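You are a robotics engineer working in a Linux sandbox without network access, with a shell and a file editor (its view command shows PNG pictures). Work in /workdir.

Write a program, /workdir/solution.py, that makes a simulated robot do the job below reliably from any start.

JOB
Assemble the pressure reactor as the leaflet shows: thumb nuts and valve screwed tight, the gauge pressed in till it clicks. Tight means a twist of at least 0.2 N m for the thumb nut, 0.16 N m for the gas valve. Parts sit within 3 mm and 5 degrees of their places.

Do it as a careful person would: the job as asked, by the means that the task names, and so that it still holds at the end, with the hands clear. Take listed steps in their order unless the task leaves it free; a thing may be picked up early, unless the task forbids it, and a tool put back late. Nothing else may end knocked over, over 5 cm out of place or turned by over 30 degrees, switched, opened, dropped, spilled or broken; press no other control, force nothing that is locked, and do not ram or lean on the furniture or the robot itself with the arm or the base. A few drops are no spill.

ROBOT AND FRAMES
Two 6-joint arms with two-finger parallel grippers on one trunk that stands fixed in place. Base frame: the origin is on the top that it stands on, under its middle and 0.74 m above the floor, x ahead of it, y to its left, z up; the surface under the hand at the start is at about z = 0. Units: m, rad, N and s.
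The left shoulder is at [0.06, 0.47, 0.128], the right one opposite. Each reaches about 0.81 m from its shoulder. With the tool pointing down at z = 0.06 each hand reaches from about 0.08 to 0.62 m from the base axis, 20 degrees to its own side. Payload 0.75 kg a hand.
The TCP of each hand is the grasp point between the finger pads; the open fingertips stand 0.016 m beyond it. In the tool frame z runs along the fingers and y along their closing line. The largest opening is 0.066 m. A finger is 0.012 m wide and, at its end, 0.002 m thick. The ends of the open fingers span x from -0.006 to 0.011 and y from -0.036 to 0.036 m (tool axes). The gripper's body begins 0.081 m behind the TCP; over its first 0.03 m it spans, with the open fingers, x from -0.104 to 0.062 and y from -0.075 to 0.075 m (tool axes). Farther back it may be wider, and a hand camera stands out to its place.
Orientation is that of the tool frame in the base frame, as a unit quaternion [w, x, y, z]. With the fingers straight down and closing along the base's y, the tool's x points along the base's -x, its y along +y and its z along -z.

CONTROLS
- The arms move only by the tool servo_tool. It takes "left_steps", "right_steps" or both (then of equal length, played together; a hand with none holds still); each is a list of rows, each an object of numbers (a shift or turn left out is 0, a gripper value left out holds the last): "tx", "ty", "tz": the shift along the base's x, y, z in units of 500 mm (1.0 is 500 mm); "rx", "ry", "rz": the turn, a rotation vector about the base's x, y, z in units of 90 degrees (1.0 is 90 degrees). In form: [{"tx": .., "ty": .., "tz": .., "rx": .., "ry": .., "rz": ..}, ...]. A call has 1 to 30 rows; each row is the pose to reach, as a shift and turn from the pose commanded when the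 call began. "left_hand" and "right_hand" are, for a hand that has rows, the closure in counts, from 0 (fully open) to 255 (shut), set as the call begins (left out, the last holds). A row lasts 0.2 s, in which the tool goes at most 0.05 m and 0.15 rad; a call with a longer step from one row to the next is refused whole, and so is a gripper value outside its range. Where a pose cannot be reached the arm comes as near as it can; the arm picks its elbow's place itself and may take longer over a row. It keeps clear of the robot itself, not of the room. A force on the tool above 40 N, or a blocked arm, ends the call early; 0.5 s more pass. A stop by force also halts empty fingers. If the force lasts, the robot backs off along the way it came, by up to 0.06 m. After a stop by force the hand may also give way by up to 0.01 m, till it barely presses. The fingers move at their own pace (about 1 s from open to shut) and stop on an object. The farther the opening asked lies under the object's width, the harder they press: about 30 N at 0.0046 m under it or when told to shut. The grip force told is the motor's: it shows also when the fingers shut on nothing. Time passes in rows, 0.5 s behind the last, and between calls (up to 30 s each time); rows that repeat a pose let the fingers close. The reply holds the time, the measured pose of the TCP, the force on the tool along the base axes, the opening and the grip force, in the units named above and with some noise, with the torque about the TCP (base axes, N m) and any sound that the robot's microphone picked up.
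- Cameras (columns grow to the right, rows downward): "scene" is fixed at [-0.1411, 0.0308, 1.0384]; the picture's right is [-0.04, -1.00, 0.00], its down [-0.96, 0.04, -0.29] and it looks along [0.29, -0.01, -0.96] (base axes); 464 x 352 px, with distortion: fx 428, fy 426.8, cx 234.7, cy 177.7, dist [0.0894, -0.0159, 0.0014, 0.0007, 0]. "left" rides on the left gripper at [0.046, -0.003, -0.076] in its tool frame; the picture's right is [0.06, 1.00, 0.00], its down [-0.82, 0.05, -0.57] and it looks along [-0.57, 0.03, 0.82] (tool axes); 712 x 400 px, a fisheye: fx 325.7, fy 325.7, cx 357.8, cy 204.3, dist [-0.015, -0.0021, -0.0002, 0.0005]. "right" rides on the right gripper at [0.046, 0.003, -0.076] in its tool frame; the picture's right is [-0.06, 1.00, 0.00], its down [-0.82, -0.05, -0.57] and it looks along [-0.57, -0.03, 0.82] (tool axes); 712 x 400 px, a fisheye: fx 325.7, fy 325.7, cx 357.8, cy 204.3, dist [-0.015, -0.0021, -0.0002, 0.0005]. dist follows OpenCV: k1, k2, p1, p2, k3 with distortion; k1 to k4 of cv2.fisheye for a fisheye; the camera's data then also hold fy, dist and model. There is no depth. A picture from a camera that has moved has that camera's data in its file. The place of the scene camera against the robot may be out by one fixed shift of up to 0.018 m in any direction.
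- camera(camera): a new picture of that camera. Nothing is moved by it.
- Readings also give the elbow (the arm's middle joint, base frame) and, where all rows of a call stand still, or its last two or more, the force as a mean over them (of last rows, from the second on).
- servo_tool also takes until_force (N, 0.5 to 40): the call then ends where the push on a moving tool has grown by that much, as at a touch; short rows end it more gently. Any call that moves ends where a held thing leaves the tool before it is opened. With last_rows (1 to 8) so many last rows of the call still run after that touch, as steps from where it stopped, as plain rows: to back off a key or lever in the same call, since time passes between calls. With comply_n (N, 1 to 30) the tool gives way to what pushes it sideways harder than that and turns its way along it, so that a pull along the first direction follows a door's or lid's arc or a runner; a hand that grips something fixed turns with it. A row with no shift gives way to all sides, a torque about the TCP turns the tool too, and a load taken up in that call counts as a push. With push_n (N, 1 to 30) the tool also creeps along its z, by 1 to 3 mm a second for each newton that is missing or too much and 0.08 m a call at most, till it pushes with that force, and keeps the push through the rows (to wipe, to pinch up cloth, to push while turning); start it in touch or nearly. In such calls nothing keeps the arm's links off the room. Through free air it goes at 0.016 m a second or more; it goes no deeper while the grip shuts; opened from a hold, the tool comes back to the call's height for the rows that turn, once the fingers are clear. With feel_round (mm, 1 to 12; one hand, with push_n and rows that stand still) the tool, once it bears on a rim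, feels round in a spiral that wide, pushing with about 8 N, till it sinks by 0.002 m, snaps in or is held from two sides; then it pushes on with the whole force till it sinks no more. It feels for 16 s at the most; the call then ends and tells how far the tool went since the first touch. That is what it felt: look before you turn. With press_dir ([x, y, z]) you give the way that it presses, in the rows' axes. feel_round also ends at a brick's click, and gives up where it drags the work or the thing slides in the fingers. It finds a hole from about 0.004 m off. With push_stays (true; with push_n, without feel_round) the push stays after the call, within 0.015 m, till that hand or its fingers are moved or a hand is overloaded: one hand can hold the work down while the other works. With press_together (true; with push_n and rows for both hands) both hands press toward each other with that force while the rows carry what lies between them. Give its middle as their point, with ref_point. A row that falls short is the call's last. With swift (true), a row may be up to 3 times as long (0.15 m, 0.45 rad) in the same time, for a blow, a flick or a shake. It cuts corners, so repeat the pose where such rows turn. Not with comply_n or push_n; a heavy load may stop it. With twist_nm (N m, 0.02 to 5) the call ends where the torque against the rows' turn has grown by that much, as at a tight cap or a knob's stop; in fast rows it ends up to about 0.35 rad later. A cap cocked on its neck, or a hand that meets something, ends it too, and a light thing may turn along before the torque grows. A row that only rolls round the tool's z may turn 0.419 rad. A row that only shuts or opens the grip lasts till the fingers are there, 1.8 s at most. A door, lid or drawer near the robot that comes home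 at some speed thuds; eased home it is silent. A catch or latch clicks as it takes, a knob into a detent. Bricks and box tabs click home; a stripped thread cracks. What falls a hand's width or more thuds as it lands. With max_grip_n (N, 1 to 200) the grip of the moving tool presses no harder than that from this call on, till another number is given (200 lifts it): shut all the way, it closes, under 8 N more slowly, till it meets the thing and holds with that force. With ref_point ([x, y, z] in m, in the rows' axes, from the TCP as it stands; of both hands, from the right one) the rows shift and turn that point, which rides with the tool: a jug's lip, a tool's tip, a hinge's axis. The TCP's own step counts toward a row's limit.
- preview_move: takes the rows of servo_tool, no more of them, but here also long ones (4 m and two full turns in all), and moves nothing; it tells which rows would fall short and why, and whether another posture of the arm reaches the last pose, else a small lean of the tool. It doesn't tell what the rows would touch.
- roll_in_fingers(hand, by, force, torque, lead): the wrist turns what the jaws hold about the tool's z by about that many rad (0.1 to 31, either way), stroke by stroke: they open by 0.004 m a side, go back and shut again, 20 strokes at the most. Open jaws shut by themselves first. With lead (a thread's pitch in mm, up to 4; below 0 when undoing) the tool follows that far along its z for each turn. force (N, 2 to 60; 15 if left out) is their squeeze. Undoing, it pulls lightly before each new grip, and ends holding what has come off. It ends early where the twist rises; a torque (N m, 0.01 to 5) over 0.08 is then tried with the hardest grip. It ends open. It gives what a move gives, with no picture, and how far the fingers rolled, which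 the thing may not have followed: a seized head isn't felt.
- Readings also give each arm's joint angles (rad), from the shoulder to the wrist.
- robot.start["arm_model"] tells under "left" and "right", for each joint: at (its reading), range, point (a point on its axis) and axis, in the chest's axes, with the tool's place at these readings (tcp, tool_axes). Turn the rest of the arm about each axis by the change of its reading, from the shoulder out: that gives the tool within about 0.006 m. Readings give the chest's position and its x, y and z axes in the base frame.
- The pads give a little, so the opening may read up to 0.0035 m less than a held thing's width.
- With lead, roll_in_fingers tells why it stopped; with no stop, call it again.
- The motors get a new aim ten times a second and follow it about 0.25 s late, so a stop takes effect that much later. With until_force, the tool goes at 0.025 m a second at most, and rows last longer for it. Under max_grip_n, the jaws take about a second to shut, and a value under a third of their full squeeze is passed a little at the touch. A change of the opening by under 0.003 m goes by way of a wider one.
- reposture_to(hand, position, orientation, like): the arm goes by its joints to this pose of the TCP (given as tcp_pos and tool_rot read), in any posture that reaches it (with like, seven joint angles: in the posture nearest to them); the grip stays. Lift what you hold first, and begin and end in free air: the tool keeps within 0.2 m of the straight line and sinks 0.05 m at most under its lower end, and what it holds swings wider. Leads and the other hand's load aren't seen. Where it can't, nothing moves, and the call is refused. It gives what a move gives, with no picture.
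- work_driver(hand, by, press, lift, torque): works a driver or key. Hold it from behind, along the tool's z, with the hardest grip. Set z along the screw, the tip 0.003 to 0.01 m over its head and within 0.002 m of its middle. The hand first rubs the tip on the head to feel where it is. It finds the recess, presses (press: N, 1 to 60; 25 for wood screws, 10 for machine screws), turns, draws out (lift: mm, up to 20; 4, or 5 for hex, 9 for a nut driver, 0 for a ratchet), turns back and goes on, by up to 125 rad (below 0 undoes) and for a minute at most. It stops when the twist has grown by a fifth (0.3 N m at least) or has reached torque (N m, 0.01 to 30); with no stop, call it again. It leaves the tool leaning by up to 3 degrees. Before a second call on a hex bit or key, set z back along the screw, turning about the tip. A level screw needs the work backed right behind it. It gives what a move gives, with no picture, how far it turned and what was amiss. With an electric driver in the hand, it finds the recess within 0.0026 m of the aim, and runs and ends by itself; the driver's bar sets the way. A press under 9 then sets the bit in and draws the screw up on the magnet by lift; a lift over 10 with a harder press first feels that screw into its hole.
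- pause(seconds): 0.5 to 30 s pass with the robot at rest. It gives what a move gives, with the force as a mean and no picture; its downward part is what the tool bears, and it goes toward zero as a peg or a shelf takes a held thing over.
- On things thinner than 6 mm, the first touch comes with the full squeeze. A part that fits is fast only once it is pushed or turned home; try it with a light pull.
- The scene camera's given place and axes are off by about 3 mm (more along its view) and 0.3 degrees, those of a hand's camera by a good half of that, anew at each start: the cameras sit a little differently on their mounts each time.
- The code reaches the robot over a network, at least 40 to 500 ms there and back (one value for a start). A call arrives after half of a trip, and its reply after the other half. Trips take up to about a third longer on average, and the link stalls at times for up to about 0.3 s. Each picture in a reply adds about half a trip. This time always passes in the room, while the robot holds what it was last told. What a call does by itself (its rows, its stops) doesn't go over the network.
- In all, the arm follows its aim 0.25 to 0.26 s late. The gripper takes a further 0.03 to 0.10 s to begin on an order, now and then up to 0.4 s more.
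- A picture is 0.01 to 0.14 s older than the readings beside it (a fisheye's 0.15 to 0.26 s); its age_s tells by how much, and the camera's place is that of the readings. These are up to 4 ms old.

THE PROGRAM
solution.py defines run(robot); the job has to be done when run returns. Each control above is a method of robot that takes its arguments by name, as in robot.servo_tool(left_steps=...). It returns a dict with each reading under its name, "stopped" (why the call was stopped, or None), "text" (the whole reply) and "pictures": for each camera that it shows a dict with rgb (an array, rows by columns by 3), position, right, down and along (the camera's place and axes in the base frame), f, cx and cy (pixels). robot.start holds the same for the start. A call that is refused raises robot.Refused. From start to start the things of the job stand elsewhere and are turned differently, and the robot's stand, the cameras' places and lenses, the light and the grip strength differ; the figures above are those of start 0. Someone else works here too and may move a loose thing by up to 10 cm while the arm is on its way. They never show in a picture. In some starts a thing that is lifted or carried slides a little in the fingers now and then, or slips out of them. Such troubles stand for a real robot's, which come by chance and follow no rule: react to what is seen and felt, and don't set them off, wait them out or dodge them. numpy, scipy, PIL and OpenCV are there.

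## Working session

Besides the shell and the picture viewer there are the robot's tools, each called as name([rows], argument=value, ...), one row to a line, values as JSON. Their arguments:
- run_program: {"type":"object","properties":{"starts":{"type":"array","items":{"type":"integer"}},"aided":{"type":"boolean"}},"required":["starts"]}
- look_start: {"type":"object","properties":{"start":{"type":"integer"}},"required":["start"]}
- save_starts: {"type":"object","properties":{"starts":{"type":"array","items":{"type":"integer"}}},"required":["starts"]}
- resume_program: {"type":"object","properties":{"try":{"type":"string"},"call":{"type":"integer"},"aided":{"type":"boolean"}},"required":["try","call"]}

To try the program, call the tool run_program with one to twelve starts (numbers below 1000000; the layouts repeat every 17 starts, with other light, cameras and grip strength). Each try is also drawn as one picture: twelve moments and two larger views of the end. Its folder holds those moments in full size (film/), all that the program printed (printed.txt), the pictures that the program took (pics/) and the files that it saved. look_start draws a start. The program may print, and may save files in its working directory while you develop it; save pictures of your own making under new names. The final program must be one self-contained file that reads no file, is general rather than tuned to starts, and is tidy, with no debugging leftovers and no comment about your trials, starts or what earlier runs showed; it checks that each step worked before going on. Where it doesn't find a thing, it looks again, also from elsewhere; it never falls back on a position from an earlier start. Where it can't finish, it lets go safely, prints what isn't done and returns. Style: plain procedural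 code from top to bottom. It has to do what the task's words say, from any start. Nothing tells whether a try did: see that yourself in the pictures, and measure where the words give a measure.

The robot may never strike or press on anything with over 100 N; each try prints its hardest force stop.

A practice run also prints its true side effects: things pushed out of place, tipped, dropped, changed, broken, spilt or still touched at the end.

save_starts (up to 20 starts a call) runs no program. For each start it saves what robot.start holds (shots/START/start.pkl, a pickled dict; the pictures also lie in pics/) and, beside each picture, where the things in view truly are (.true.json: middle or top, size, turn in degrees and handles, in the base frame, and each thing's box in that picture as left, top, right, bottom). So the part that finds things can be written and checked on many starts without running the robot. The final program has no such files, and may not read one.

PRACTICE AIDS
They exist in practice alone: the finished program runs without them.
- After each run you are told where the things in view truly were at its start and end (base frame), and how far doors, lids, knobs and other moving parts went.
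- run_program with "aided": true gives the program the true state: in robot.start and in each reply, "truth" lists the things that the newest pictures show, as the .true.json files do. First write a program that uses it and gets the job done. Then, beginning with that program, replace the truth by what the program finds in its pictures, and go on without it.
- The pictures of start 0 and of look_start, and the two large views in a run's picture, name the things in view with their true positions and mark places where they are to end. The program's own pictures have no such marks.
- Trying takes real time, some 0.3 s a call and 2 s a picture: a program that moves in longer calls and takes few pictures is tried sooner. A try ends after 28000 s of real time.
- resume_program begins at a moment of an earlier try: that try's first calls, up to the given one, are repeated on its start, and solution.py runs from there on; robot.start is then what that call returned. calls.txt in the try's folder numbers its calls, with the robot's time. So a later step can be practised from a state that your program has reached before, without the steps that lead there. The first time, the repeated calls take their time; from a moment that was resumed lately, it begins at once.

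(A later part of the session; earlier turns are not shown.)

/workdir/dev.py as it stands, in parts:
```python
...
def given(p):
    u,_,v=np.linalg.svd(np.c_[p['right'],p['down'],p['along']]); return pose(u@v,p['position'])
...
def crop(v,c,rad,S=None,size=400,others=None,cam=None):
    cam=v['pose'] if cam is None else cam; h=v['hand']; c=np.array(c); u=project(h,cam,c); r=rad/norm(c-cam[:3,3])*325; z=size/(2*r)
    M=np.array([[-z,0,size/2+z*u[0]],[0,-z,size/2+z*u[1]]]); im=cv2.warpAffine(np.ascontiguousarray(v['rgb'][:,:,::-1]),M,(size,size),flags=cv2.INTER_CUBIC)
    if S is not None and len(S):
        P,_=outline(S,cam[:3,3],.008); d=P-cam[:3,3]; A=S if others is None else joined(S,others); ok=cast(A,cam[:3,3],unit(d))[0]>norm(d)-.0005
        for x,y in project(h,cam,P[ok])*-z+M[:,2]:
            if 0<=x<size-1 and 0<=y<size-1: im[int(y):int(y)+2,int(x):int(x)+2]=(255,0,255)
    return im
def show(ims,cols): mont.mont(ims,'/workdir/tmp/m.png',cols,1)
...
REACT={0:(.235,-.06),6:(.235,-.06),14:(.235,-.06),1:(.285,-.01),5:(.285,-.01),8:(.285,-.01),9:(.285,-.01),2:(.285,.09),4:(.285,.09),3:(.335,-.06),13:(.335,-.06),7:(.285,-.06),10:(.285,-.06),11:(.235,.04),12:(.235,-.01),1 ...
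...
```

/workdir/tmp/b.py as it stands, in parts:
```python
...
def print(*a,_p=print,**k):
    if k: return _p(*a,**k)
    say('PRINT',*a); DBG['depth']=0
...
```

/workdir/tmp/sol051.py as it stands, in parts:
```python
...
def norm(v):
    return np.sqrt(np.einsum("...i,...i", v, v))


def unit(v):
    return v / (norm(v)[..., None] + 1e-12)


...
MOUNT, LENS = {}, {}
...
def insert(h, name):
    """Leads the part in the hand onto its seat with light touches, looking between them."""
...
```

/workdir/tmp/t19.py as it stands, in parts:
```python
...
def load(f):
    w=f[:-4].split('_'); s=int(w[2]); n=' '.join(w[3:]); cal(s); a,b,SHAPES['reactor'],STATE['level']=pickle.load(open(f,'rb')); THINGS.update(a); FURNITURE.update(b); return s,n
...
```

```bash
cd /workdir && grep -l -i crack runs/04[4-9]*/log.txt runs/050*/log.txt; ls runs/051_start228/pics | grep png | head -60 | tr '\n' ' '; cat runs/051_start228/pics/030*.json | head -40; cat tmp/t52.py; cat dev.py | head -60
```

```text
000_left.png 000_right.png 000_scene.png 006_left.png 008_left.png 011_left.png 013_left.png 016_left.png 018_left.png 021_left.png 023_left.png 026_left.png 028_left.png 035_right.png 037_right.png 040_right.png 042_right.png 045_right.png 047_right.png 050_right.png 052_right.png 055_right.png 057_right.png 064_left.png 066_left.png 077_right.png 081_right.png 082_left.png 084_right.png 085_left.png 098_right.png 099_left.png 104_left.png 108_left.png 120_right.png 124_right.png 125_left.png 128_right.png 129_left.png 141_right.png 142_left.png 148_right.png 150_right.png 163_left.png 167_left.png 168_right.png 170_left.png 171_right.png 186_left.png 187_right.png 191_left.png 194_left.png 205_right.png 207_right.png 208_left.png 213_right.png 214_left.png 225_right.png 226_left.png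 244_right.png import sys; sys.path.insert(0,'/workdir')
from dev import *
run=sys.argv[1]; V=picviews(run); s=int(run.split('start')[1]); S=[V[n] for n in sorted(V)[:20]]; calibrate(S)
for v in V.values(): align(v)
show([crop(V[int(n)],[*REACT[s%17],float(sys.argv[2])],.07,None,330) for n in sys.argv[3:]],5)
# dev loader: all src files in one namespace + log conversion
import glob,pickle,time,sys,json,mont
exec(compile(''.join(open(f).read() for f in sorted(glob.glob('/workdir/src/*.py'))),'/workdir/tmp/all.py','exec'))
open('/workdir/tmp/all.py','w').write(''.join(open(f).read() for f in sorted(glob.glob('/workdir/src/*.py'))))
np.set_printoptions(linewidth=200,suppress=True,precision=2)
def readq_(r,h):
    q=np.delete(np.array(r[h+'_joint angles']),2); w,x,y,z=r[h+'_tool_rot']
    T=pose(Rotation.from_quat([x,y,z,w]).as_matrix(),r[h+'_tcp_pos'])
    W=np.r_[[1/.0006]*3,[1/.0001]*3]; F=forward(h,q); J=jacobian(h,q,F[:3,3])
    return q+np.linalg.lstsq(np.vstack([J*W[:,None],np.eye(6)/.0003]),np.r_[difference(T,F)*W,np.zeros(6)],rcond=None)[0]
def given(p):
    u,_,v=np.linalg.svd(np.c_[p['right'],p['down'],p['along']]); return pose(u@v,p['position'])
def oldviews(run):
    V=[]; r=pickle.load(open('/workdir/shots/%d/start.pkl'%int(run.split('start')[1]),'rb'))
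    for h in HANDS: MOUNT[h]=inverse(forward(h,readq_(r,h)))@given(r['pictures'][h])
    for e in pickle.load(open('/workdir/runs/%s/log.pkl'%run,'rb')):
        h=e['h']; p=e['pic']; q={s:readq_(e['r'],s) for s in HANDS}
        LENS[h]=dict({k:p[k] for k in('f','fy','cx','cy','dist')},size=p['rgb'].shape[1::-1])
        MOUNT.setdefault(h,inverse(forward(h,q[h]))@given(p))
        F=forward(h,q[h]); W=np.r_[[1/.0002]*3,[1/.00006]*3]; q[h]=q[h]+np.linalg.lstsq(np.vstack([jacobian(h,q[h],F[:3,3])*W[:,None],np.eye(6)/.003]),np.r_[difference(given(p)@inverse(MOUNT[h]),F)*W,np.zeros(6)],rcond=None)[0]
        V.append(dict(hand=h,rgb=p['rgb'],q=q,opening={s:e['r'][s+'_opening'] for s in HANDS},pose=camera_pose(h,q[h]),truth=e.get('truth'),tag=e.get('tag'),given=given(p)))
    return V
def reset():
    MOUNT.clear()
    for h in HANDS: ERRORS[h]=np.zeros(15)
def crop(v,c,rad,S=None,size=400,others=None,cam=None):
    cam=v['pose'] if cam is None else cam; h=v['hand']; c=np.array(c); u=project(h,cam,c); r=rad/norm(c-cam[:3,3])*325; z=size/(2*r)
    M=np.array([[-z,0,size/2+z*u[0]],[0,-z,size/2+z*u[1]]]); im=cv2.warpAffine(np.ascontiguousarray(v['rgb'][:,:,::-1]),M,(size,size),flags=cv2.INTER_CUBIC)
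    if S is not None and len(S):
        P,_=outline(S,cam[:3,3],.008); d=P-cam[:3,3]; A=S if others is None else joined(S,others); ok=cast(A,cam[:3,3],unit(d))[0]>norm(d)-.0005
        for x,y in project(h,cam,P[ok])*-z+M[:,2]:
            if 0<=x<size-1 and 0<=y<size-1: im[int(y):int(y)+2,int(x):int(x)+2]=(255,0,255)
    return im
def show(ims,cols): mont.mont(ims,'/workdir/tmp/m.png',cols,1)
NAME={'white liner':'liner','liner lid':'lid','red gasket':'gasket','reactor head':'head','thumb nut':'nut','gas valve':'valve','pressure gauge':'gauge','parts board':'board'}
REACT={0:(.235,-.06),6:(.235,-.06),14:(.235,-.06),1:(.285,-.01),5:(.285,-.01),8:(.285,-.01),9:(.285,-.01),2:(.285,.09),4:(.285,.09),3:(.335,-.06),13:(.335,-.06),7:(.285,-.06),10:(.285,-.06),11:(.235,.04),12:(.235,-.01),16:(.235,-.01),15:(.335,-.01)}
CENTRE=dict(liner=[0,0,.0455],lid=[0,0,.0075],gasket=[0,0,.003],head=[0,0,.021],nut=[0,0,.0155],valve=[.008,0,.03],gauge=[0,0,.0375],board=[0,0,.012],reactor=[0,0,0])
def centre(t): return apply(t['pose'],np.array([CENTRE[t['kind']]]))[0]
def truthlist(V):
    seen={}
    for v in V:
        for t in v['truth'] or []:
            if t['name'] in NAME: seen[(t['name'],tuple(np.round(t['centre'],2)))]=t
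    o=[]
    for t in seen.values():
        if all(t['name']!=u['name'] or norm(np.array(t['centre'])-u['centre'])>.01 for u in o): o.append(t)
    return o
def truththings(V,s):
    o=[body('reactor',shift(*REACT[s%17],0))]; o[0]['true']=np.r_[REACT[s%17],0]
    for t in truthlist(V):
        k=NAME[t['name']]
        if t['tilt']>5: continue
        R=turn(2,(t['yaw']+dict(board=90,gauge=-90).get(k,0))*DEG); c=np.array(t['centre'])
        if k=='board': c[2]=.012
        o.append(body(k,shift(c)@R@shift(-np.array(CENTRE[k])))); o[-1]['true']=c
    return o
def scan(s):
    f=sorted(glob.glob('/workdir/runs/*_start%d/scan.pkl'%s))[-1]; V,L,M=pickle.load(open(f,'rb')); LENS.update(L); MOUNT.update(M)
    for h in HANDS: ERRORS[h]=np.zeros(15); GAIN[h]=np.ones(3); HELD[h]=None; LOAD[h]=0
    THINGS.clear(); FURNITURE.clear(); JOINTS.update(V[-1]['q']); OPENING.update(V[-1]['opening'])cat: 'runs/051_start228/pics/030*.json': No such file or directory
```

```bash
cd /workdir && cat tmp/dbg.py tmp/b.py; cat src/g_motion.py
```

```text
# ---- development hooks (not part of the final program)
import pickle,time,traceback,copy,os
np.set_printoptions(linewidth=220,suppress=True,precision=2)
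FL=open('log.txt','w',buffering=1); PK=open('views.pkl','wb'); DBG=dict(n=0,v=0,truth=None,depth=0); FT=open('fits.pkl','wb'); CK=open('ck.pkl','wb')
def say(*a): print('%d t%.0f c%.0f'%(DBG['n'],STATE.get('reply',{}).get('time',0),time.process_time()),*a,file=FL)
def mm(v): return (np.asarray(v)*1e3).round(1)
def sound(r): return [l[:200] for l in r['text'].split('\n') if not l.startswith(('left_','right_','chest','time','left joints','right joints','stops so far'))]
class Proxy:
    def __init__(s,r): s.r=r; s.Refused=r.Refused; s.start=r.start
    def __getattr__(s,k):
        def f(**kw):
            r=getattr(s.r,k)(**kw); DBG['n']+=1; DBG['truth']=r.get('truth')
            if k not in('camera',) and sound(r): say('TEXT',k,sound(r))
            return r
        return f
def hook(name,after=None,before=None):
    f=globals()[name]
    def g(*a,**k):
        if before: before(*a,**k)
        try: r=f(*a,**k)
        except Setback as e:
            if not getattr(e,'said',0): say('SETBACK in',name,e); e.said=1
            raise
        if after: after(r,*a,**k)
        return r
    g.__name__=name; globals()[name]=g
def _ph(v,h):
    v['truth']=DBG['truth']; v['n']=DBG['v']; v['call']=DBG['n']; DBG['v']+=1
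    pickle.dump(dict(v,rgb=cv2.imencode('.png',v['rgb'])[1]),PK); PK.flush()
hook('photograph',_ph)
def strip(t): return {k:v for k,v in t.items() if k in('kind','pose','doubt','match','shown','error','tally')}
def _f0(things,views,blurs,others=()):
    DBG['f0']=[strip(t) for t in things],[(v['n'],v['pose'],v.get('doubt')) for v in views]
def _f1(r,things,views,blurs,others=()):
    if DBG.get('finding'): return
    pickle.dump(dict(call=DBG['n'],t0=DBG['f0'][0],v0=DBG['f0'][1],t1=[strip(t) for t in things],v1=[v['pose'] for v in views],blurs=blurs,others=[strip(t) for t in others],seated=dict(SEATED),cal=(LENS,MOUNT,ERRORS,GAIN,LOAD)),FT); FT.flush(); DBG['k']=DBG.get('k',-1)+1
    say('  fit#%d'%DBG['k'],[v['n'] for v in views],*['%s m%.2f n%d d%s r%s e%s'%(t['kind'],t['match'],t['shown'],mm(middle(t)-middle(u)),(rotvec(t['pose']@inverse(u['pose']))/DEG).round(1),mm(t['error'][3:])) for t,u in zip(things,DBG['f0'][0])])
hook('fit',_f1,_f0)
hook('find',lambda r,k,*a:(DBG.update(finding=0),say('find',k,r and (mm(middle(r)),round(tilt(r['pose'])/DEG),round(float(r['match']),2)),all_true(k) if 'reactor' in STATE and DBG['n']>50 else '')),lambda *a:DBG.update(finding=1))
hook('plan_shove',lambda r,n:say('DRAG',n,r[0],mm(r[1][:3,3]),round(tilt(r[1]@DOWN)/DEG),mm(r[2]),mm(r[3])))
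hook('plan',lambda r,n:say('PLAN',n,None) if r[0] is None else say('PLAN',n,r[0]['hand'],'w',mm(r[0]['width']),'open',mm(r[0]['opening']),'slant',round(tilt(r[0]['tool']@DOWN)/DEG),'at',mm(middle(THINGS[n])),'relay',None if r[1] is None else (mm(r[1][:3,3]),round(tilt(r[1])/DEG))))
def rel(h):
    t=HELD[h]
    if not t: return ''
    n=[k for k,v in THINGS.items() if v is t][0]; T=inverse(seat_of(n))@t['pose']
    return 'seat %s tilt %.1f'%(mm(T[:3,3]),tilt(T)/DEG) if norm(T[:2,3])<.03 else ''
def _gl(r,h,T,*a,**k):
    if not DBG['depth']: say('  glide',h,mm(difference(tool(h),T)[3:]),rel(h),STATE['reply'][h+'_contact_force'],mm(OPENING[h]),'' if r else 'CUT')
hook('glide',_gl)
def _se(r,h,T,across=0,height=0,point=(0,0,0)):
    n=DBG['n']-DBG['depth']; DBG['depth']=0; e=-miss_at(h,T,point); say('  settle',h,n,mm(e[3:]),(e[:3]/DEG).round(1),rel(h),STATE['reply'][h+'_contact_force'])
hook('settle',_se,lambda *a,**k:DBG.update(depth=DBG['n']))
hook('grip',lambda r,h,w:say('  grip',h,mm(OPENING[h]),mm(w),STATE['reply'][h+'_grip_force'],r))
hook('travel',lambda r,h,g,**k:say('  travel',h,mm(tool(h)[:3,3]),mm(difference(forward(h,JOINTS[h]),forward(h,g))[3:])) if THINGS else 0)
hook('measure',lambda r,h,n,c:say('MEASURE',n,rel(h)))
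hook('inspect',lambda T,h,n,*a,**k:say('INSPECT',n,None,true_of(n)) if T is None else say('INSPECT',n,mm(T[:3,3]),'tilt %.1f yaw %.1f'%(tilt(T)/DEG,yaw(T)/DEG),true_of(n)))
for _n in('pick','insert','put_down','search','put_on'): hook(_n,None,lambda *a,_n=_n:say(_n.upper(),*[x for x in a if isinstance(x,str)]))
KEEP='THINGS FURNITURE SEATED LENS MOUNT ERRORS GAIN LOAD HELD COMMAND REACHED BIAS WAY IN_STEP TURNED'.split()
def checkpoint(tag):
    pickle.dump(dict(tag=tag,n=DBG['n'],level=STATE['level'],anchor=STATE['reactor'],shape=SHAPES['reactor'],**{k:globals()[k] for k in KEEP+[k for k in('PROGRESS',) if k in globals()]}),CK); CK.flush(); say('CHECKPOINT',tag)
def loadall(f):
    o=[]; f=open(f,'rb')
    while True:
        try: o.append(pickle.load(f))
        except EOFError: return o
def restore(run,n):
    c=[c for c in loadall('/workdir/runs/%s/ck.pkl'%run) if c['n']==n][-1]
    for k in [k for k in KEEP if k in c]: globals()[k].clear(); globals()[k].update(c[k])
    STATE['reactor']=c.get('anchor',THINGS['reactor']['pose'])
    STATE['level']=c['level']; SHAPES['reactor']=c['shape']; DBG['n']=n
MV=open('mov.pkl','wb')
def _s0(h,aims,**k): DBG['s0']=(JOINTS[h],COMMAND[h],BIAS[h],h in IN_STEP)
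def _s1(r,h,aims,**k):
    R=STATE['reply']; pickle.dump(dict(n=DBG['n'],h=h,q0=DBG['s0'][0],c0=DBG['s0'][1],bias=DBG['s0'][2],instep=DBG['s0'][3],aims=np.array(aims),q=JOINTS[h],ok=r,load=LOAD[h],opt=k,force=R[h+'_contact_force'],torque=R[h+'_wrist_torque'],t=R['time'],touching=DBG.get('touching')),MV); MV.flush()
hook('send',_s1,_s0)
hook('drive',None,lambda h,p,touching=False,**k:DBG.update(touching=touching))

def true_of(n):
    w={'nut':'thumb nut','valve':'gas valve','gauge':'pressure gauge','head':'reactor head','lid':'liner lid','liner':'white liner','gasket':'red gasket'}[kind_of(n)]
    T=[t for t in DBG['truth'] or [] if t['name']==w]
    if not T: return ''
    t=min(T,key=lambda t:norm(np.array(t['centre'][:2])-seat_of(n)[:2,3])); return 'TRUE %s %s yaw %s tilt %s z %s'%(n,t['centre'],t['yaw'],t['tilt'],t['foot_top_z'])
def _sp(r,h,a,drop=0,**k):
    n=DBG.get('name'); say('  spin %.2f felt %.3f lag %.2f turned %.1f'%(a,twist_felt(h),SIGN[h]*(COMMAND[h]-JOINTS[h])[5]/DEG,TURNED[n]),mm((inverse(seat_of(n))@tool(h)@shift(0,0,.016))[:3,3]),STATE['reply'][h+'_contact_force'],mm(OPENING[h]),true_of(n),true_of('head')[-28:])
hook('spin',_sp)
hook('screw',None,lambda n,t:(DBG.update(name=n),say('SCREW',n,t)))
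def _nu(r,h,T,*a,**k):
    if not DBG['depth']: say('    nudge',rel(h),STATE['reply'][h+'_contact_force'],HELD[h] and true_of([k for k,v in THINGS.items() if v is HELD[h]][0]))
hook('nudge',_nu)
WORD={'nut':'thumb nut','valve':'gas valve','gauge':'pressure gauge','head':'reactor head','lid':'liner lid','liner':'white liner','gasket':'red gasket'}
def all_true(k): return 'TRUE %s'%[(t['centre'],t['tilt']) for t in DBG['truth'] or [] if t['name']==WORD.get(k)]
_run=run
def print(*a,_p=print,**k):
    if k: return _p(*a,**k)
    say('PRINT',*a); DBG['depth']=0
hook('attempt',lambda r,s,*a:(say('STEP',s.__name__,a,r),'reactor' in STATE and checkpoint((s.__name__,*a))))
def run(robot):
    try: _run(Proxy(robot))
    except Exception: say(traceback.format_exc())


# ---------------------------------------------------------------- moving the arms

COMMAND, REACHED, BIAS, WAY = {}, {}, {}, {}
IN_STEP = set()
ROW_NAMES, ROW_UNITS = ("rx", "ry", "rz", "tx", "ty", "tz"), np.repeat([np.pi / 2, 0.5], 3)


class Setback(Exception):
    """A step didn't work: the robot looks at how things stand and tries again."""


def joints_for(h, q, T):
    """Joint readings, refined by a finer reading of the tool's pose."""
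    F, weights = forward(h, q), np.repeat([1 / 0.0006, 1 / 0.0001], 3)
    A = np.vstack([jacobian(h, q, F[:3, 3]) * weights[:, None], np.eye(6) / 0.001])
    return q + np.linalg.lstsq(A, np.r_[difference(T, F) * weights, np.zeros(6)], rcond=None)[0]


def take_readings(reply):
    STATE["reply"] = reply
    for h in HANDS:
        T = pose(Rotation.from_quat(np.roll(reply[h + "_tool_rot"], -1)).as_matrix(), reply[h + "_tcp_pos"])
        JOINTS[h], OPENING[h] = joints_for(h, np.delete(reply[h + "_joint angles"], 2), T), reply[h + "_opening"]
        if HELD[h]:
            HELD[h]["pose"] = tool(h) @ HELD[h]["grasp"]


def call(control, **arguments):
    try:
        reply = getattr(STATE["robot"], control)(**arguments)
    except STATE["robot"].Refused as refusal:
        IN_STEP.clear()
        raise Setback(f"{control} was refused: {refusal}")
    take_readings(reply)
    STATE["clicked"] |= "click" in reply["text"] or "snap" in reply["text"]
    return reply


def friction(h, q):
    """How far each joint lags behind its aim while it moves."""
    return (np.array([0.18, 0.3, 0.42, 0.2, 0.22, 0.18]) + np.abs(weight_torque(h, q)) * [0, 0.125, 0, 0, 0, 0]) * DEG


def droop(h, q):
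    return weight_torque(h, q) * [0, 0.23, 0.1, 0, 0, 0] * DEG


def draw_away(h):
    """Moves a hand that is too near the robot's body a little farther from it."""
    q, balls = JOINTS[h], hand_balls(OPENING[h])
    steps = 0.01 * np.array([X, -X, -Y, -Z]) @ np.eye(3, 6)
    for _ in range(15):
        if own_room(h, q[None], balls)[0] < 3 * MM:
            q = q + steps[own_room(h, q + steps, balls).argmax()]
    if q is not JOINTS[h]:
        send(h, between(h, [COMMAND[h], q + np.sign(q - JOINTS[h]) * friction(h, q) - droop(h, q)])[1:])


def get_in_step(h):
    """Commands the posture that the arm has, so that the pose that rows start from is known exactly."""
    if h in COMMAND:
        draw_away(h)
    q = JOINTS[h] - droop(h, JOINTS[h])
    T = forward(h, q)
    call("reposture_to", hand=h, position=T[:3, 3].tolist(), like=np.insert(q, 2, 0).tolist(),
         orientation=np.roll(Rotation.from_matrix(T[:3, :3]).as_quat(), 1).tolist())
    COMMAND[h], REACHED[h], BIAS[h], WAY[h] = q, JOINTS[h], np.zeros(6), np.zeros(6)
    IN_STEP.add(h)


def send(h, aims, **options):
    """Plays joint aims as rows. Tells whether they all ran."""
    rows = difference(forward(h, np.array(aims)), forward(h, COMMAND[h])) / ROW_UNITS
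    reply = call("servo_tool", **{h + "_steps": [dict(zip(ROW_NAMES, row)) for row in rows.tolist()]}, **options)
    cut_short = bool(reply["stopped"]) or "out of reach" in reply["text"]
    COMMAND[h], REACHED[h] = JOINTS[h] if cut_short else aims[-1], JOINTS[h]
    if cut_short:
        IN_STEP.clear()
    if "robot's body" in reply["text"]:
        expected = own_room(h, JOINTS[h][None], hand_balls(OPENING[h]))[0]
        STATE["caution"] += (max(expected, 0) + 2 * MM) * (expected < 0.02)
    if "left the tool" in str(reply["stopped"]):
        raise Setback("a part slipped out of the fingers")
    return not cut_short


def drive(h, path, touching=False, **options):
    """Leads the joints along a path of readings, aiming past it by the lag that friction and weight cause."""
    start = last = JOINTS[h]
    lead = np.clip(COMMAND[h] - start + droop(h, start) - BIAS[h], -friction(h, start), friction(h, start))
    aims = []
    for q in path:
        lead = np.where(np.abs(q - last) > 0.04 * DEG, np.sign(q - last) * friction(h, q), lead)
        aims.append(q + lead - droop(h, q) + BIAS[h])
        last = q
    aims, WAY[h] = between(h, [COMMAND[h], *aims], 0.047)[1:], lead / friction(h, last)
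    if not all(send(h, aims[k:k + 30], **options) for k in range(0, len(aims), 30)):
        return False
    if not touching:
        q, limit = JOINTS[h], friction(h, JOINTS[h])
        lag = COMMAND[h] - q + droop(h, q) - BIAS[h]
        went = (q - start) * np.sign(lead) > 0.15 * DEG
        BIAS[h] = 0.85 * BIAS[h] + np.where(went, 0.45 * (lag - lead), 0.5 * (lag - 0.9 * np.clip(lag, -limit, limit)))
        if np.abs(BIAS[h]).max() > 2.5 * DEG:
            IN_STEP.discard(h)
            return False
    return True


def travel(h, goal, **options):
    """Takes the arm through free air to a posture."""
    for _ in range(2):
        if h not in IN_STEP:
            get_in_step(h)
        path = None if np.isnan(goal).any() else route(h, goal)
        if path is None:
            raise Setback(f"the {h} arm has no free way")
        if drive(h, [path[:2].mean(0), *path[1:], goal], **options):
            return
    raise Setback(f"the {h} arm was held up on its way")


def along(h, T, step):
    """Postures along the straight line from the tool's pose to another."""
    start, way = tool(h), difference(T, tool(h))
    rows = int(max(norm(way[3:]) / step, norm(way[:3]) / 0.08)) + 1
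    path = reading(h, np.array([nudged(start, way * (k + 1) / rows, start[:3, 3]) for k in range(rows)]))
    if np.isnan(path).any():
        raise Setback(f"the {h} arm is at the end of its reach")
    return path


def glide(h, T, step=0.01, **options):
    return drive(h, along(h, T, step), **options)


def miss_at(h, T, point):
    """The turn, and the shift of a point on the tool, that are left to a pose."""
    return difference(T @ shift(point), tool(h) @ shift(point))


def nudge(h, T, point=(0, 0, 0), step=5 * MM):
    """One short step toward a pose, aimed for a point on the tool. Joints that needn't turn are eased, so that they stay."""
    q, miss, weights = JOINTS[h], miss_at(h, T, point), np.repeat([1 / (0.5 * DEG), 1 / (0.15 * MM)], 3)
    miss = np.r_[0.5 * miss[:3], 0.6 * miss[3:5], np.clip(0.8 * miss[5], -step, step)]
    A, drag = jacobian(h, bent(h, q), (tool(h) @ shift(point))[:3, 3]) * weights[:, None], friction(h, q)
    change, least = np.zeros(6), np.array([0.03, 0.03, 0.06, 0.1, 0.06, 0.3]) * DEG
    for _ in range(3):
        reluctance = np.where(change * WAY[h] < 0, drag / (0.35 * DEG) ** 2, 1 / (3 * DEG))
        change = np.linalg.lstsq(np.vstack([A, np.diag(reluctance)]), np.r_[miss * weights, np.zeros(6)], rcond=None)[0]
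    way = np.where(np.abs(change) > least, np.sign(change), 0.5 * WAY[h])
    aim = COMMAND[h] + q - REACHED[h] + change + 0.7 * (way - WAY[h]) * drag
    WAY[h] = way
    if not send(h, between(h, [COMMAND[h], aim], 0.047)[1:]):
        raise Setback(f"the {h} hand met something")


def settle(h, T, across=1 * MM, height=1.5 * MM, point=(0, 0, 0)):
    """Brings the tool to a pose near by, with corrections till it is within the bounds."""
    if norm(miss_at(h, T, point)[3:]) > 6 * MM and not glide(h, T):
        raise Setback(f"the {h} hand met something")
    for _ in range(5):
        miss = miss_at(h, T, point)
        if norm(miss[3:5]) < across and abs(miss[5]) < height and norm(miss[:3]) < 1.5 * DEG:
            return
        nudge(h, T, point)
        if norm(np.array(STATE["reply"][h + "_contact_force"])) > 20:
            return


def eased(h):
    """The aim at which no joint is pressed to turn either way."""
    WAY[h] = np.zeros(6)
    return JOINTS[h] - droop(h, JOINTS[h]) + BIAS[h]


def ease_off(h):
    send(h, between(h, [COMMAND[h], eased(h)], 0.047)[1:])


def jaws(h, opening):
    """The option that sets the fingers to an opening."""
    return {h + "_hand": int(np.clip((0.066 - opening) / 0.000262, 0, 255))}


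def set_fingers(h, opening):
    send(h, [COMMAND[h]], **jaws(h, opening))


def poised(position, heading, slope=66 * DEG):
    """Tool poses whose camera looks along a heading and down by a slope; at 66 degrees the fingers point down."""
    return pose(p=position) @ turn(2, heading) @ turn(1, slope - 66 * DEG) @ DOWN


def park(h):
    """Takes a hand up and aside, out of the other's way."""
    side = -SIGN[h]
    if norm(tool(h)[:3, 3] - [0.17, side * 0.31, 0.27]) > 0.02:
        travel(h, reading(h, poised([0.17, side * 0.31, 0.27], -side * 30 * DEG)))
    if not HELD[h] and OPENING[h] < 0.06:
        set_fingers(h, 0.066)


def make_way(h):
    """Parks the other hand, and this one before it if it is in the way."""
    try:
        park(OTHER[h])
    except Setback:
        park(h)
        park(OTHER[h])
```

```bash
cd /workdir && sed -n '60,120p' dev.py; cat runs/051_start228/pics/077_right.json
```

```text
    THINGS.clear(); FURNITURE.clear(); JOINTS.update(V[-1]['q']); OPENING.update(V[-1]['opening'])
    for v in V: align(v)
    return V
import os
SCANS=list(range(102,120))+[122]
def cal(s):
    V=scan(s); f='/workdir/tmp/c_%d.pkl'%s
    if os.path.exists(f):
        E,G=pickle.load(open(f,'rb')); ERRORS.update(E); GAIN.update(G)
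        for v in V: align(v)
    else:
        calibrate(V); balance(V); pickle.dump((ERRORS,GAIN),open(f,'wb'))
    return V
def loadall(f):
    o=[]; f=open('/workdir/runs/'+f,'rb')
    while True:
        try: o.append(pickle.load(f))
        except (EOFError,pickle.UnpicklingError): return o
def runviews(run):
    V=loadall(run+'/views.pkl'); return {v['n']:v for v in V}
def decoded(v):
    return dict(v,rgb=cv2.imdecode(v['rgb'],1)) if v['rgb'].ndim<3 else dict(v)
def setup_fit(f,V):
    for a,b in zip((LENS,MOUNT,ERRORS,GAIN,LOAD),f['cal']): a.update(b)
    SEATED.clear(); SEATED.update(f['seated']); SHAPES['reactor']=joined(BARE_REACTOR,*[placed(SHAPES[kind_of(n)],SEATS[n]@T) for n,T in SEATED.items()])
    return [dict(decoded(V[n]),pose=T,doubt=d) for n,T,d in f['v0']]
def state(run,k=-1):
    c=loadall(run+'/ck.pkl'); c=c[k] if isinstance(k,int) else [x for x in c if k in str(x['tag'])][-1]
    for key in 'THINGS FURNITURE SEATED LENS MOUNT ERRORS GAIN LOAD HELD COMMAND REACHED BIAS WAY TURNED'.split(): globals()[key].clear(); globals()[key].update(c[key])
    STATE.update(reactor=c['anchor'],level=c['level']); SHAPES['reactor']=c['shape']; JOINTS.update(c['REACHED']); OPENING.update(left=.066,right=.066); return c
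def picviews(run):
    c=loadall('045_start183/ck.pkl')[0]; MOUNT.update(c['MOUNT']); V={}; q={}
    for f in sorted(glob.glob('/workdir/runs/%s/pics/*t.json'%run),key=lambda f:int(os.path.basename(f).split('_')[0])):
        n,h=os.path.basename(f)[:-5].split('_'); p=json.load(open(f)); rgb=np.ascontiguousarray(cv2.imread(f[:-4]+'png')[...,::-1])
        LENS[h]=dict({k:p[k] for k in('f','fy','cx','cy','dist')},size=rgb.shape[1::-1])
        q={s:solve_arm(s,poised([0.17,-SIGN[s]*.31,.27],SIGN[s]*30*DEG)) for s in HANDS}; q[h]=solve_arm(h,given(p)@inverse(MOUNT[h]))
        shut=rgb[200:330,290:325].mean()<60 and rgb[200:330,400:435].mean()<60
        if int(n): V[int(n)]=align(dict(hand=h,rgb=rgb,read=given(p),q=q,opening={h:.004 if shut else .066,OTHER[h]:.066},n=int(n)))
    JOINTS.update(q); OPENING.update(left=.066,right=.066)
    return V
{"position": [0.2339, -0.2573, 0.1791], "right": [-0.9467, 0.3185, 0.0478], "down": [0.0683, 0.0536, 0.9962], "along": [0.3147, 0.9464, -0.0725], "f": 325.7, "cx": 357.8, "cy": 204.3, "fy": 325.7, "dist": [-0.015, -0.0021, -0.0002, 0.0005], "model": "fisheye", "age_s": 0.187}
```

```bash
cd /workdir && cat > tmp/t60.py <<'E'
import sys; sys.path.insert(0,'/workdir')
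from dev import *
ims=[]
for run in sys.argv[1:]:
    s=int(run.split('start')[1]); best=None
    for f in sorted(glob.glob('/workdir/runs/%s/pics/*t.json'%run),key=lambda f:int(os.path.basename(f).split('_')[0])):
        n,h=os.path.basename(f)[:-5].split('_'); n=int(n)
        if not 130<n<420: continue
        p=json.load(open(f)); cam=given(p); c=np.array([*REACT[s%17],.115])
        d=c-cam[:3,3]
        if norm(d)>.2 or unit(d)@cam[:3,2]<.8 or -unit(d)[2]<.6: continue
        rgb=np.ascontiguousarray(cv2.imread(f[:-4]+'png')[...,::-1]); LENS[h]=dict({k:p[k] for k in('f','fy','cx','cy','dist')},size=rgb.shape[1::-1])
        im=crop(dict(pose=cam,hand=h,rgb=rgb),c,.075,None,320); x=im.astype(float)
        red=((x[...,2]>1.7*x[...,1])&(x[...,2]>50)).mean(); dark=(x.max(2)<55).mean()
        if red>.012: best=(n,im)
        elif best and n>best[0]+12: break
    if best: cv2.putText(best[1],'%d #%d'%(s,best[0]),(5,20),0,.6,(0,255,255),2); ims.append(best[1])
show(ims,4)
E
python3 tmp/t60.py $(ls runs | grep ^051)
```

```text
(no output)
```

View /workdir/tmp/m.png

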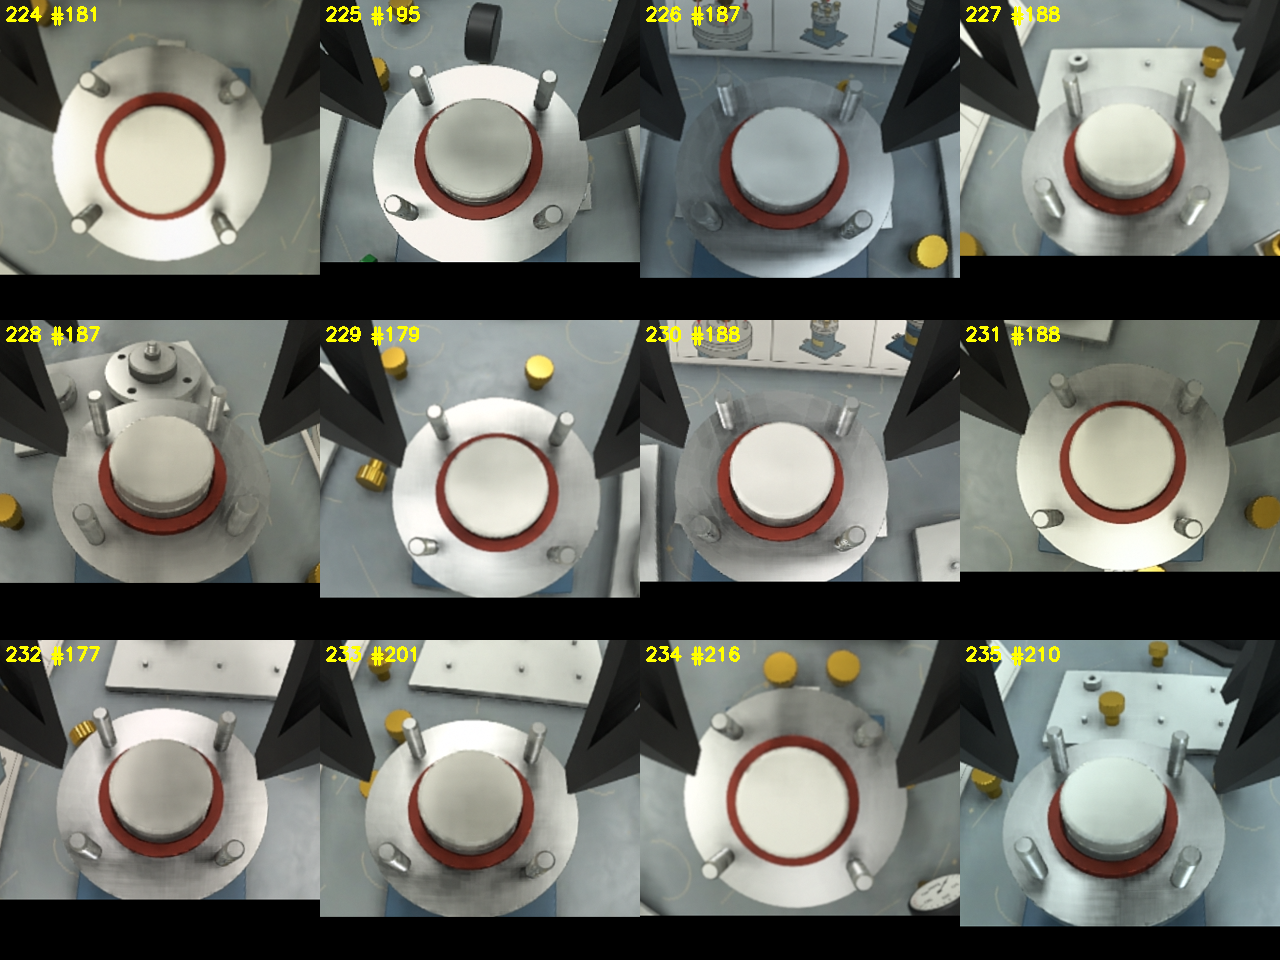

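```bash
cd /workdir && for r in runs/051*; do echo $r $(grep -n "reposture\|pause" $r/calls.txt | tail -n +3 | cut -d: -f2 | tr '\n' ';'); done; ls runs/051_start228/pics | grep png | tail -50 | tr '\n' ' '
```

```text
runs/051_start224
runs/051_start225
runs/051_start226
runs/051_start227
runs/051_start228 769 1335.9 s pause;778 1347.7 s reposture_to;797 1389.6 s reposture_to;
runs/051_start229
runs/051_start230
runs/051_start231
runs/051_start232
runs/051_start233
runs/051_start234
runs/051_start235
542_left.png 543_right.png 547_right.png 610_left.png 611_right.png 613_left.png 616_left.png 617_right.png 622_right.png 684_left.png 685_right.png 689_right.png 700_right.png 712_right.png 726_right.png 739_right.png 747_right.png 755_right.png 763_right.png 771_right.png 781_right.png 789_right.png 801_right.png 812_right.png 815_right.png 824_right.png 833_right.png 837_right.png 839_right.png 841_right.png 844_right.png 853_left.png 855_left.png 856_right.png 858_left.png 859_right.png 873_left.png 874_right.png 877_right.png 937_left.png 938_right.png 941_right.png 944_right.png 952_left.png 955_left.png 956_right.png 958_left.png 959_right.png 973_left.png 974_right.png 
```

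```bash
cd /workdir && sed -n '755,805p' runs/051_start228/calls.txt | tr '\n' ';'; python3 - <<'E'
import cv2,numpy as np,json
ims=[]
for n in (812,815,824,833,837,839,841,844):
    im=cv2.imread('runs/051_start228/pics/%d_right.png'%n)[::-1,::-1].copy(); cv2.putText(im,str(n),(10,30),0,1,(0,255,255),2); ims.append(im)
    print(n,json.load(open('runs/051_start228/pics/%d_right.json'%n))['position'])
cv2.imwrite('tmp/m.png',np.vstack([np.hstack(ims[i:i+2]) for i in range(0,8,2)]))
E
```

```text
755 1308.5 s servo_tool;756 1310.0 s servo_tool;757 1313.9 s servo_tool;758 1318.4 s servo_tool;759 1318.6 s camera;760 1325.5 s servo_tool;761 1326.4 s servo_tool;762 1326.6 s camera;763 1327.7 s servo_tool;764 1328.5 s servo_tool;765 1330.3 s servo_tool;766 1331.2 s servo_tool;767 1332.3 s servo_tool;768 1334.2 s servo_tool;769 1335.9 s pause;770 1337.7 s servo_tool;771 1337.9 s camera;772 1339.3 s servo_tool;773 1340.2 s servo_tool;774 1341.8 s servo_tool;775 1343.8 s servo_tool;776 1345.5 s servo_tool;777 1346.8 s servo_tool;778 1347.7 s reposture_to;779 1349.8 s servo_tool;780 1350.0 s camera;781 1356.9 s servo_tool;782 1357.8 s servo_tool;783 1358.0 s camera;784 1362.6 s servo_tool;785 1362.8 s camera;786 1368.0 s servo_tool;787 1368.2 s camera;788 1375.0 s servo_tool;789 1376.7 s servo_tool;790 1376.9 s camera;791 1378.0 s servo_tool;792 1379.8 s servo_tool;793 1381.2 s servo_tool;794 1383.0 s servo_tool;795 1387.6 s servo_tool;796 1388.7 s servo_tool;797 1389.6 s reposture_to;798 1395.2 s servo_tool;799 1395.4 s camera;800 1400.0 s servo_tool;801 1400.1 s camera;802 1400.4 s camera;803 1402.0 s servo_tool;804 1402.2 s camera;805 1402.5 s camera;812 [0.4382, -0.3913, 0.152]
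815 [0.2944, -0.407, 0.1589]
824 [0.2965, -0.4076, 0.154]
833 [0.2625, -0.4154, 0.257]
837 [0.4775, -0.3116, 0.1964]
839 [0.2345, -0.2471, 0.1938]
841 [0.2659, -0.2811, 0.1214]
844 [0.3596, -0.4383, 0.1846]
```

View /workdir/tmp/m.png

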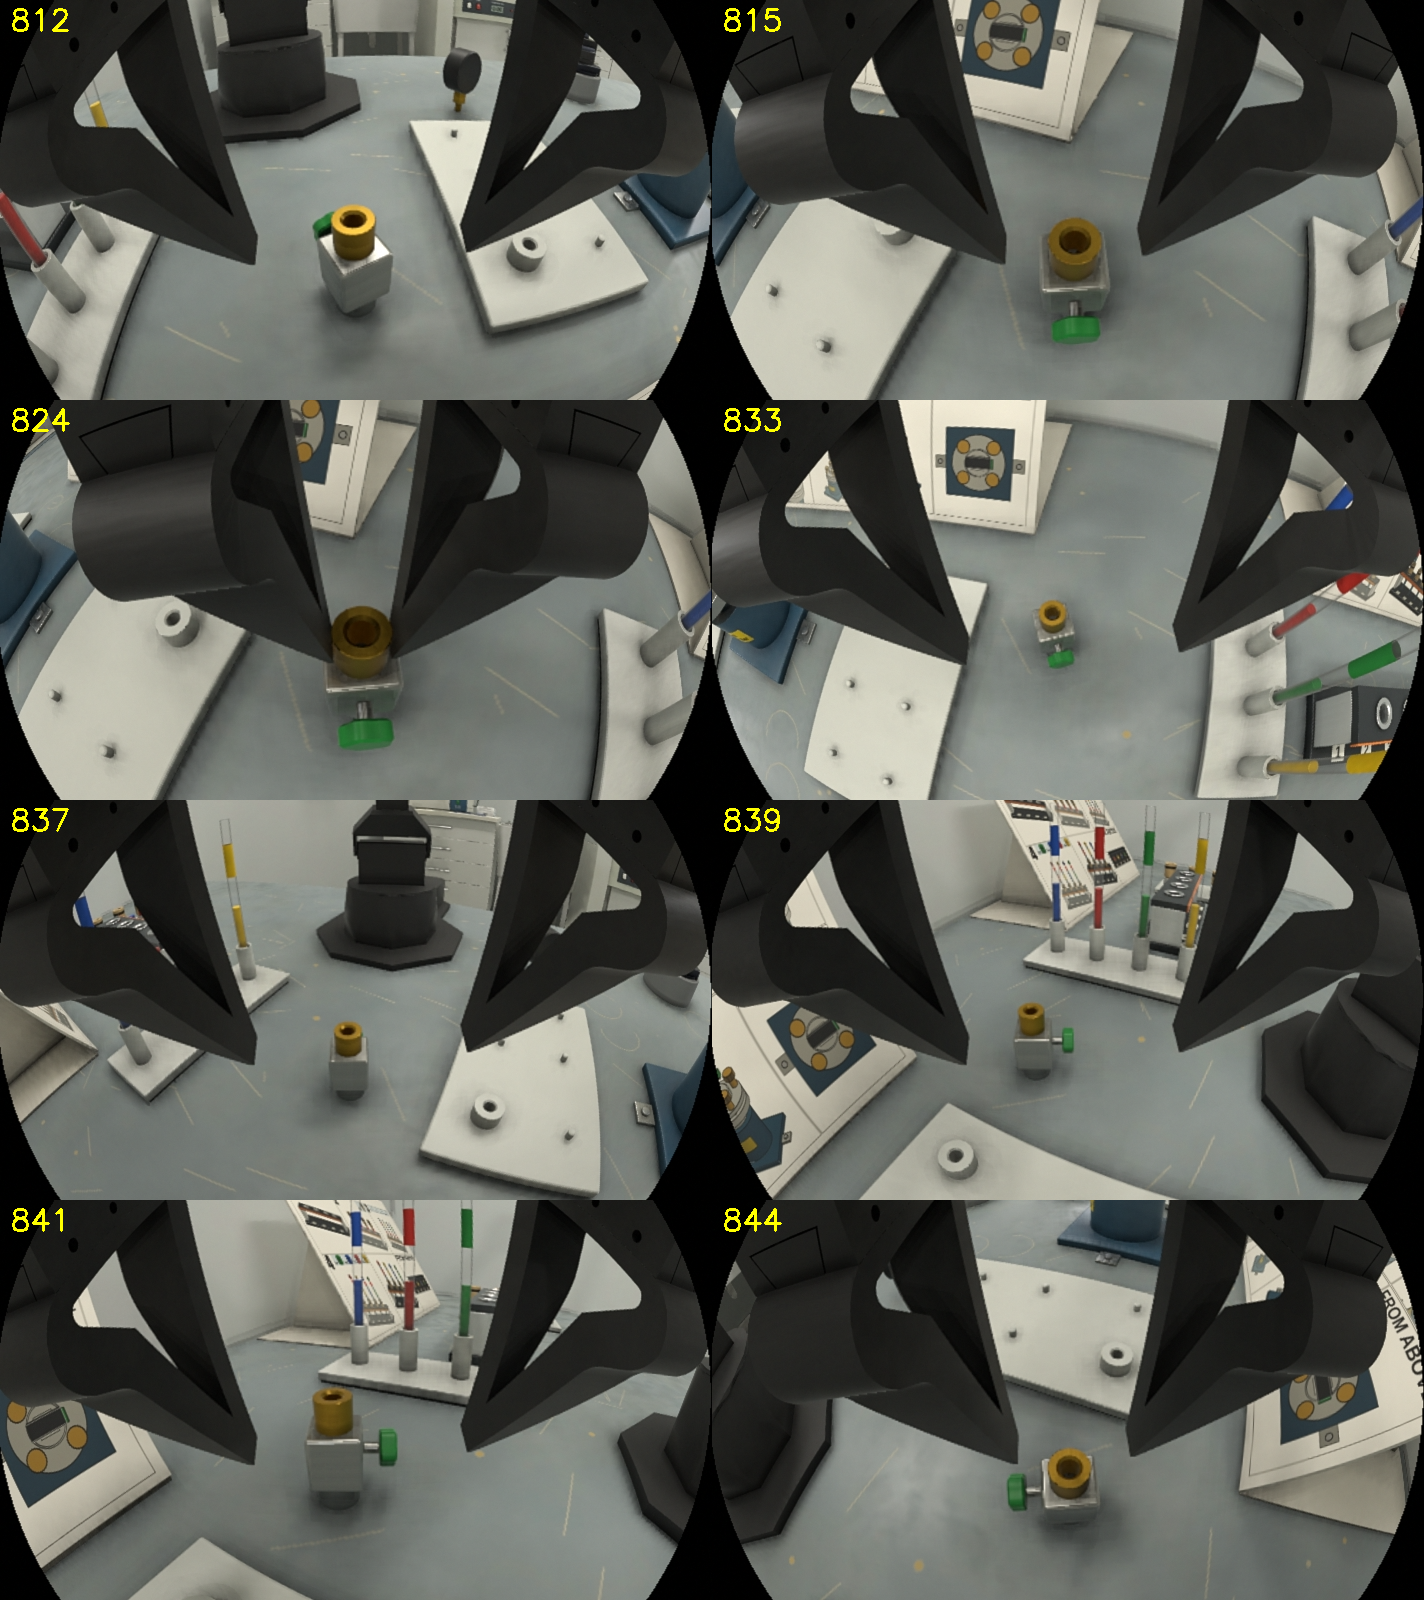

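```bash
cd /workdir && cat tmp/t47.py; for r in $(ls runs | grep ^050); do python3 tmp/t47.py $r | (head -1; tail -5); done; grep -A60 "SCREW valve" runs/050_start212/log.txt | grep spin | tail -4 | cut -c1-220
```

```text
import re,sys,glob,numpy as np
np.set_printoptions(linewidth=220,suppress=True,precision=2)
def parse(d):
    S=[]; cur=None; name=None
    for l in open(d+'/log.txt'):
        m=re.search(r'SCREW (.*) ([\d.]+)$',l)
        if m: name,tq=m[1],float(m[2])
        m=re.search(r'grip (\w+) ([\d.]+) 25.2 ([\d.]+)',l)
        if m and name: cur=dict(name=name,tq=tq,h=m[1],N=float(m[3]),open=float(m[2]),rows=[],call=int(l.split()[0])); S.append(cur)
        m=re.search(r'spin ([-\d.]+) felt ([-\d.]+) lag ([-\d.]+) turned ([\d.]+) \[(.*?)\] \[(.*?)\] ([\d.]+) (?:TRUE .*? yaw ([-\d.]+))?',l)
        if m and cur and float(m[1])>0 and float(m[7])<30:
            cur['rows'].append([float(m[1]),float(m[2]),float(m[3]),float(m[4]),*map(float,m[5].split()),*map(float,m[6].split(',')),float(m[7]),float(m[8]) if m[8] else np.nan])
    for s in S: s['rows']=np.array(s['rows'])
    return [s for s in S if len(s['rows'])]
if __name__=='__main__':
    for d in sys.argv[1:]:
        print(d)
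        for s in parse('runs/'+d):
            if s['tq']<.2 or s['name']=='valve': continue
            r=s['rows']; k=r[:,1].argmax(); y=np.unwrap(r[:,11],period=360)
            print(s['call'],s['name'][:3],s['h'][0],'o%.1f'%s['open'],'z%.1f'%r[k,6],'xy0 %.1f %.1f'%tuple(r[0,4:6]),'peak %.2f at %d/%d'%(r[k,1],k+1,len(r)),'fz%.0f'%r[k,9],'wander %.1f'%np.hypot(*(r[-1,4:6]-r[0,4:6])),'yaw %.0f %.0f'%(y[0],y[-1]-y[0]),' '.join('%.0f'%(100*x) for x in r[:14,1]))
050_start212
050_start213
050_start214
050_start215
050_start216
050_start217
050_start218
050_start219
050_start220
050_start221
050_start222
050_start223
914 t1550 c61   spin 0.10 felt 0.123 lag 0.48 turned 18.6 [  0.1  -0.4 179.9] [3.7, 3.8, 6.2] 25.5 TRUE valve [0.288, -0.017, 0.18] yaw -68.0 tilt 0 z [0.15, 0.21] w 0.0 tilt 0 z [0.118, 0.16]
915 t1550 c61   spin 0.10 felt 0.172 lag 0.91 turned 18.7 [ -0.   -0.4 179.9] [-0.9, -2.1, -0.2] 25.5 TRUE valve [0.288, -0.017, 0.18] yaw -74.0 tilt 0 z [0.15, 0.21] w 0.0 tilt 0 z [0.118, 0.16]
916 t1552 c61   spin 0.10 felt 0.222 lag 1.23 turned 18.8 [ -0.   -0.4 180. ] [1.0, 1.3, 1.9] 25.5 TRUE valve [0.287, -0.017, 0.18] yaw -79.0 tilt 0 z [0.15, 0.21] w 0.0 tilt 0 z [0.118, 0.16]
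917 t1553 c61   spin 0.10 felt 0.302 lag 1.43 turned 18.9 [ -0.1  -0.5 179.8] [1.3, 1.8, 7.5] 25.5 TRUE valve [0.286, -0.017, 0.18] yaw -84.0 tilt 0 z [0.15, 0.21] w 0.0 tilt 0 z [0.118, 0.16]
```

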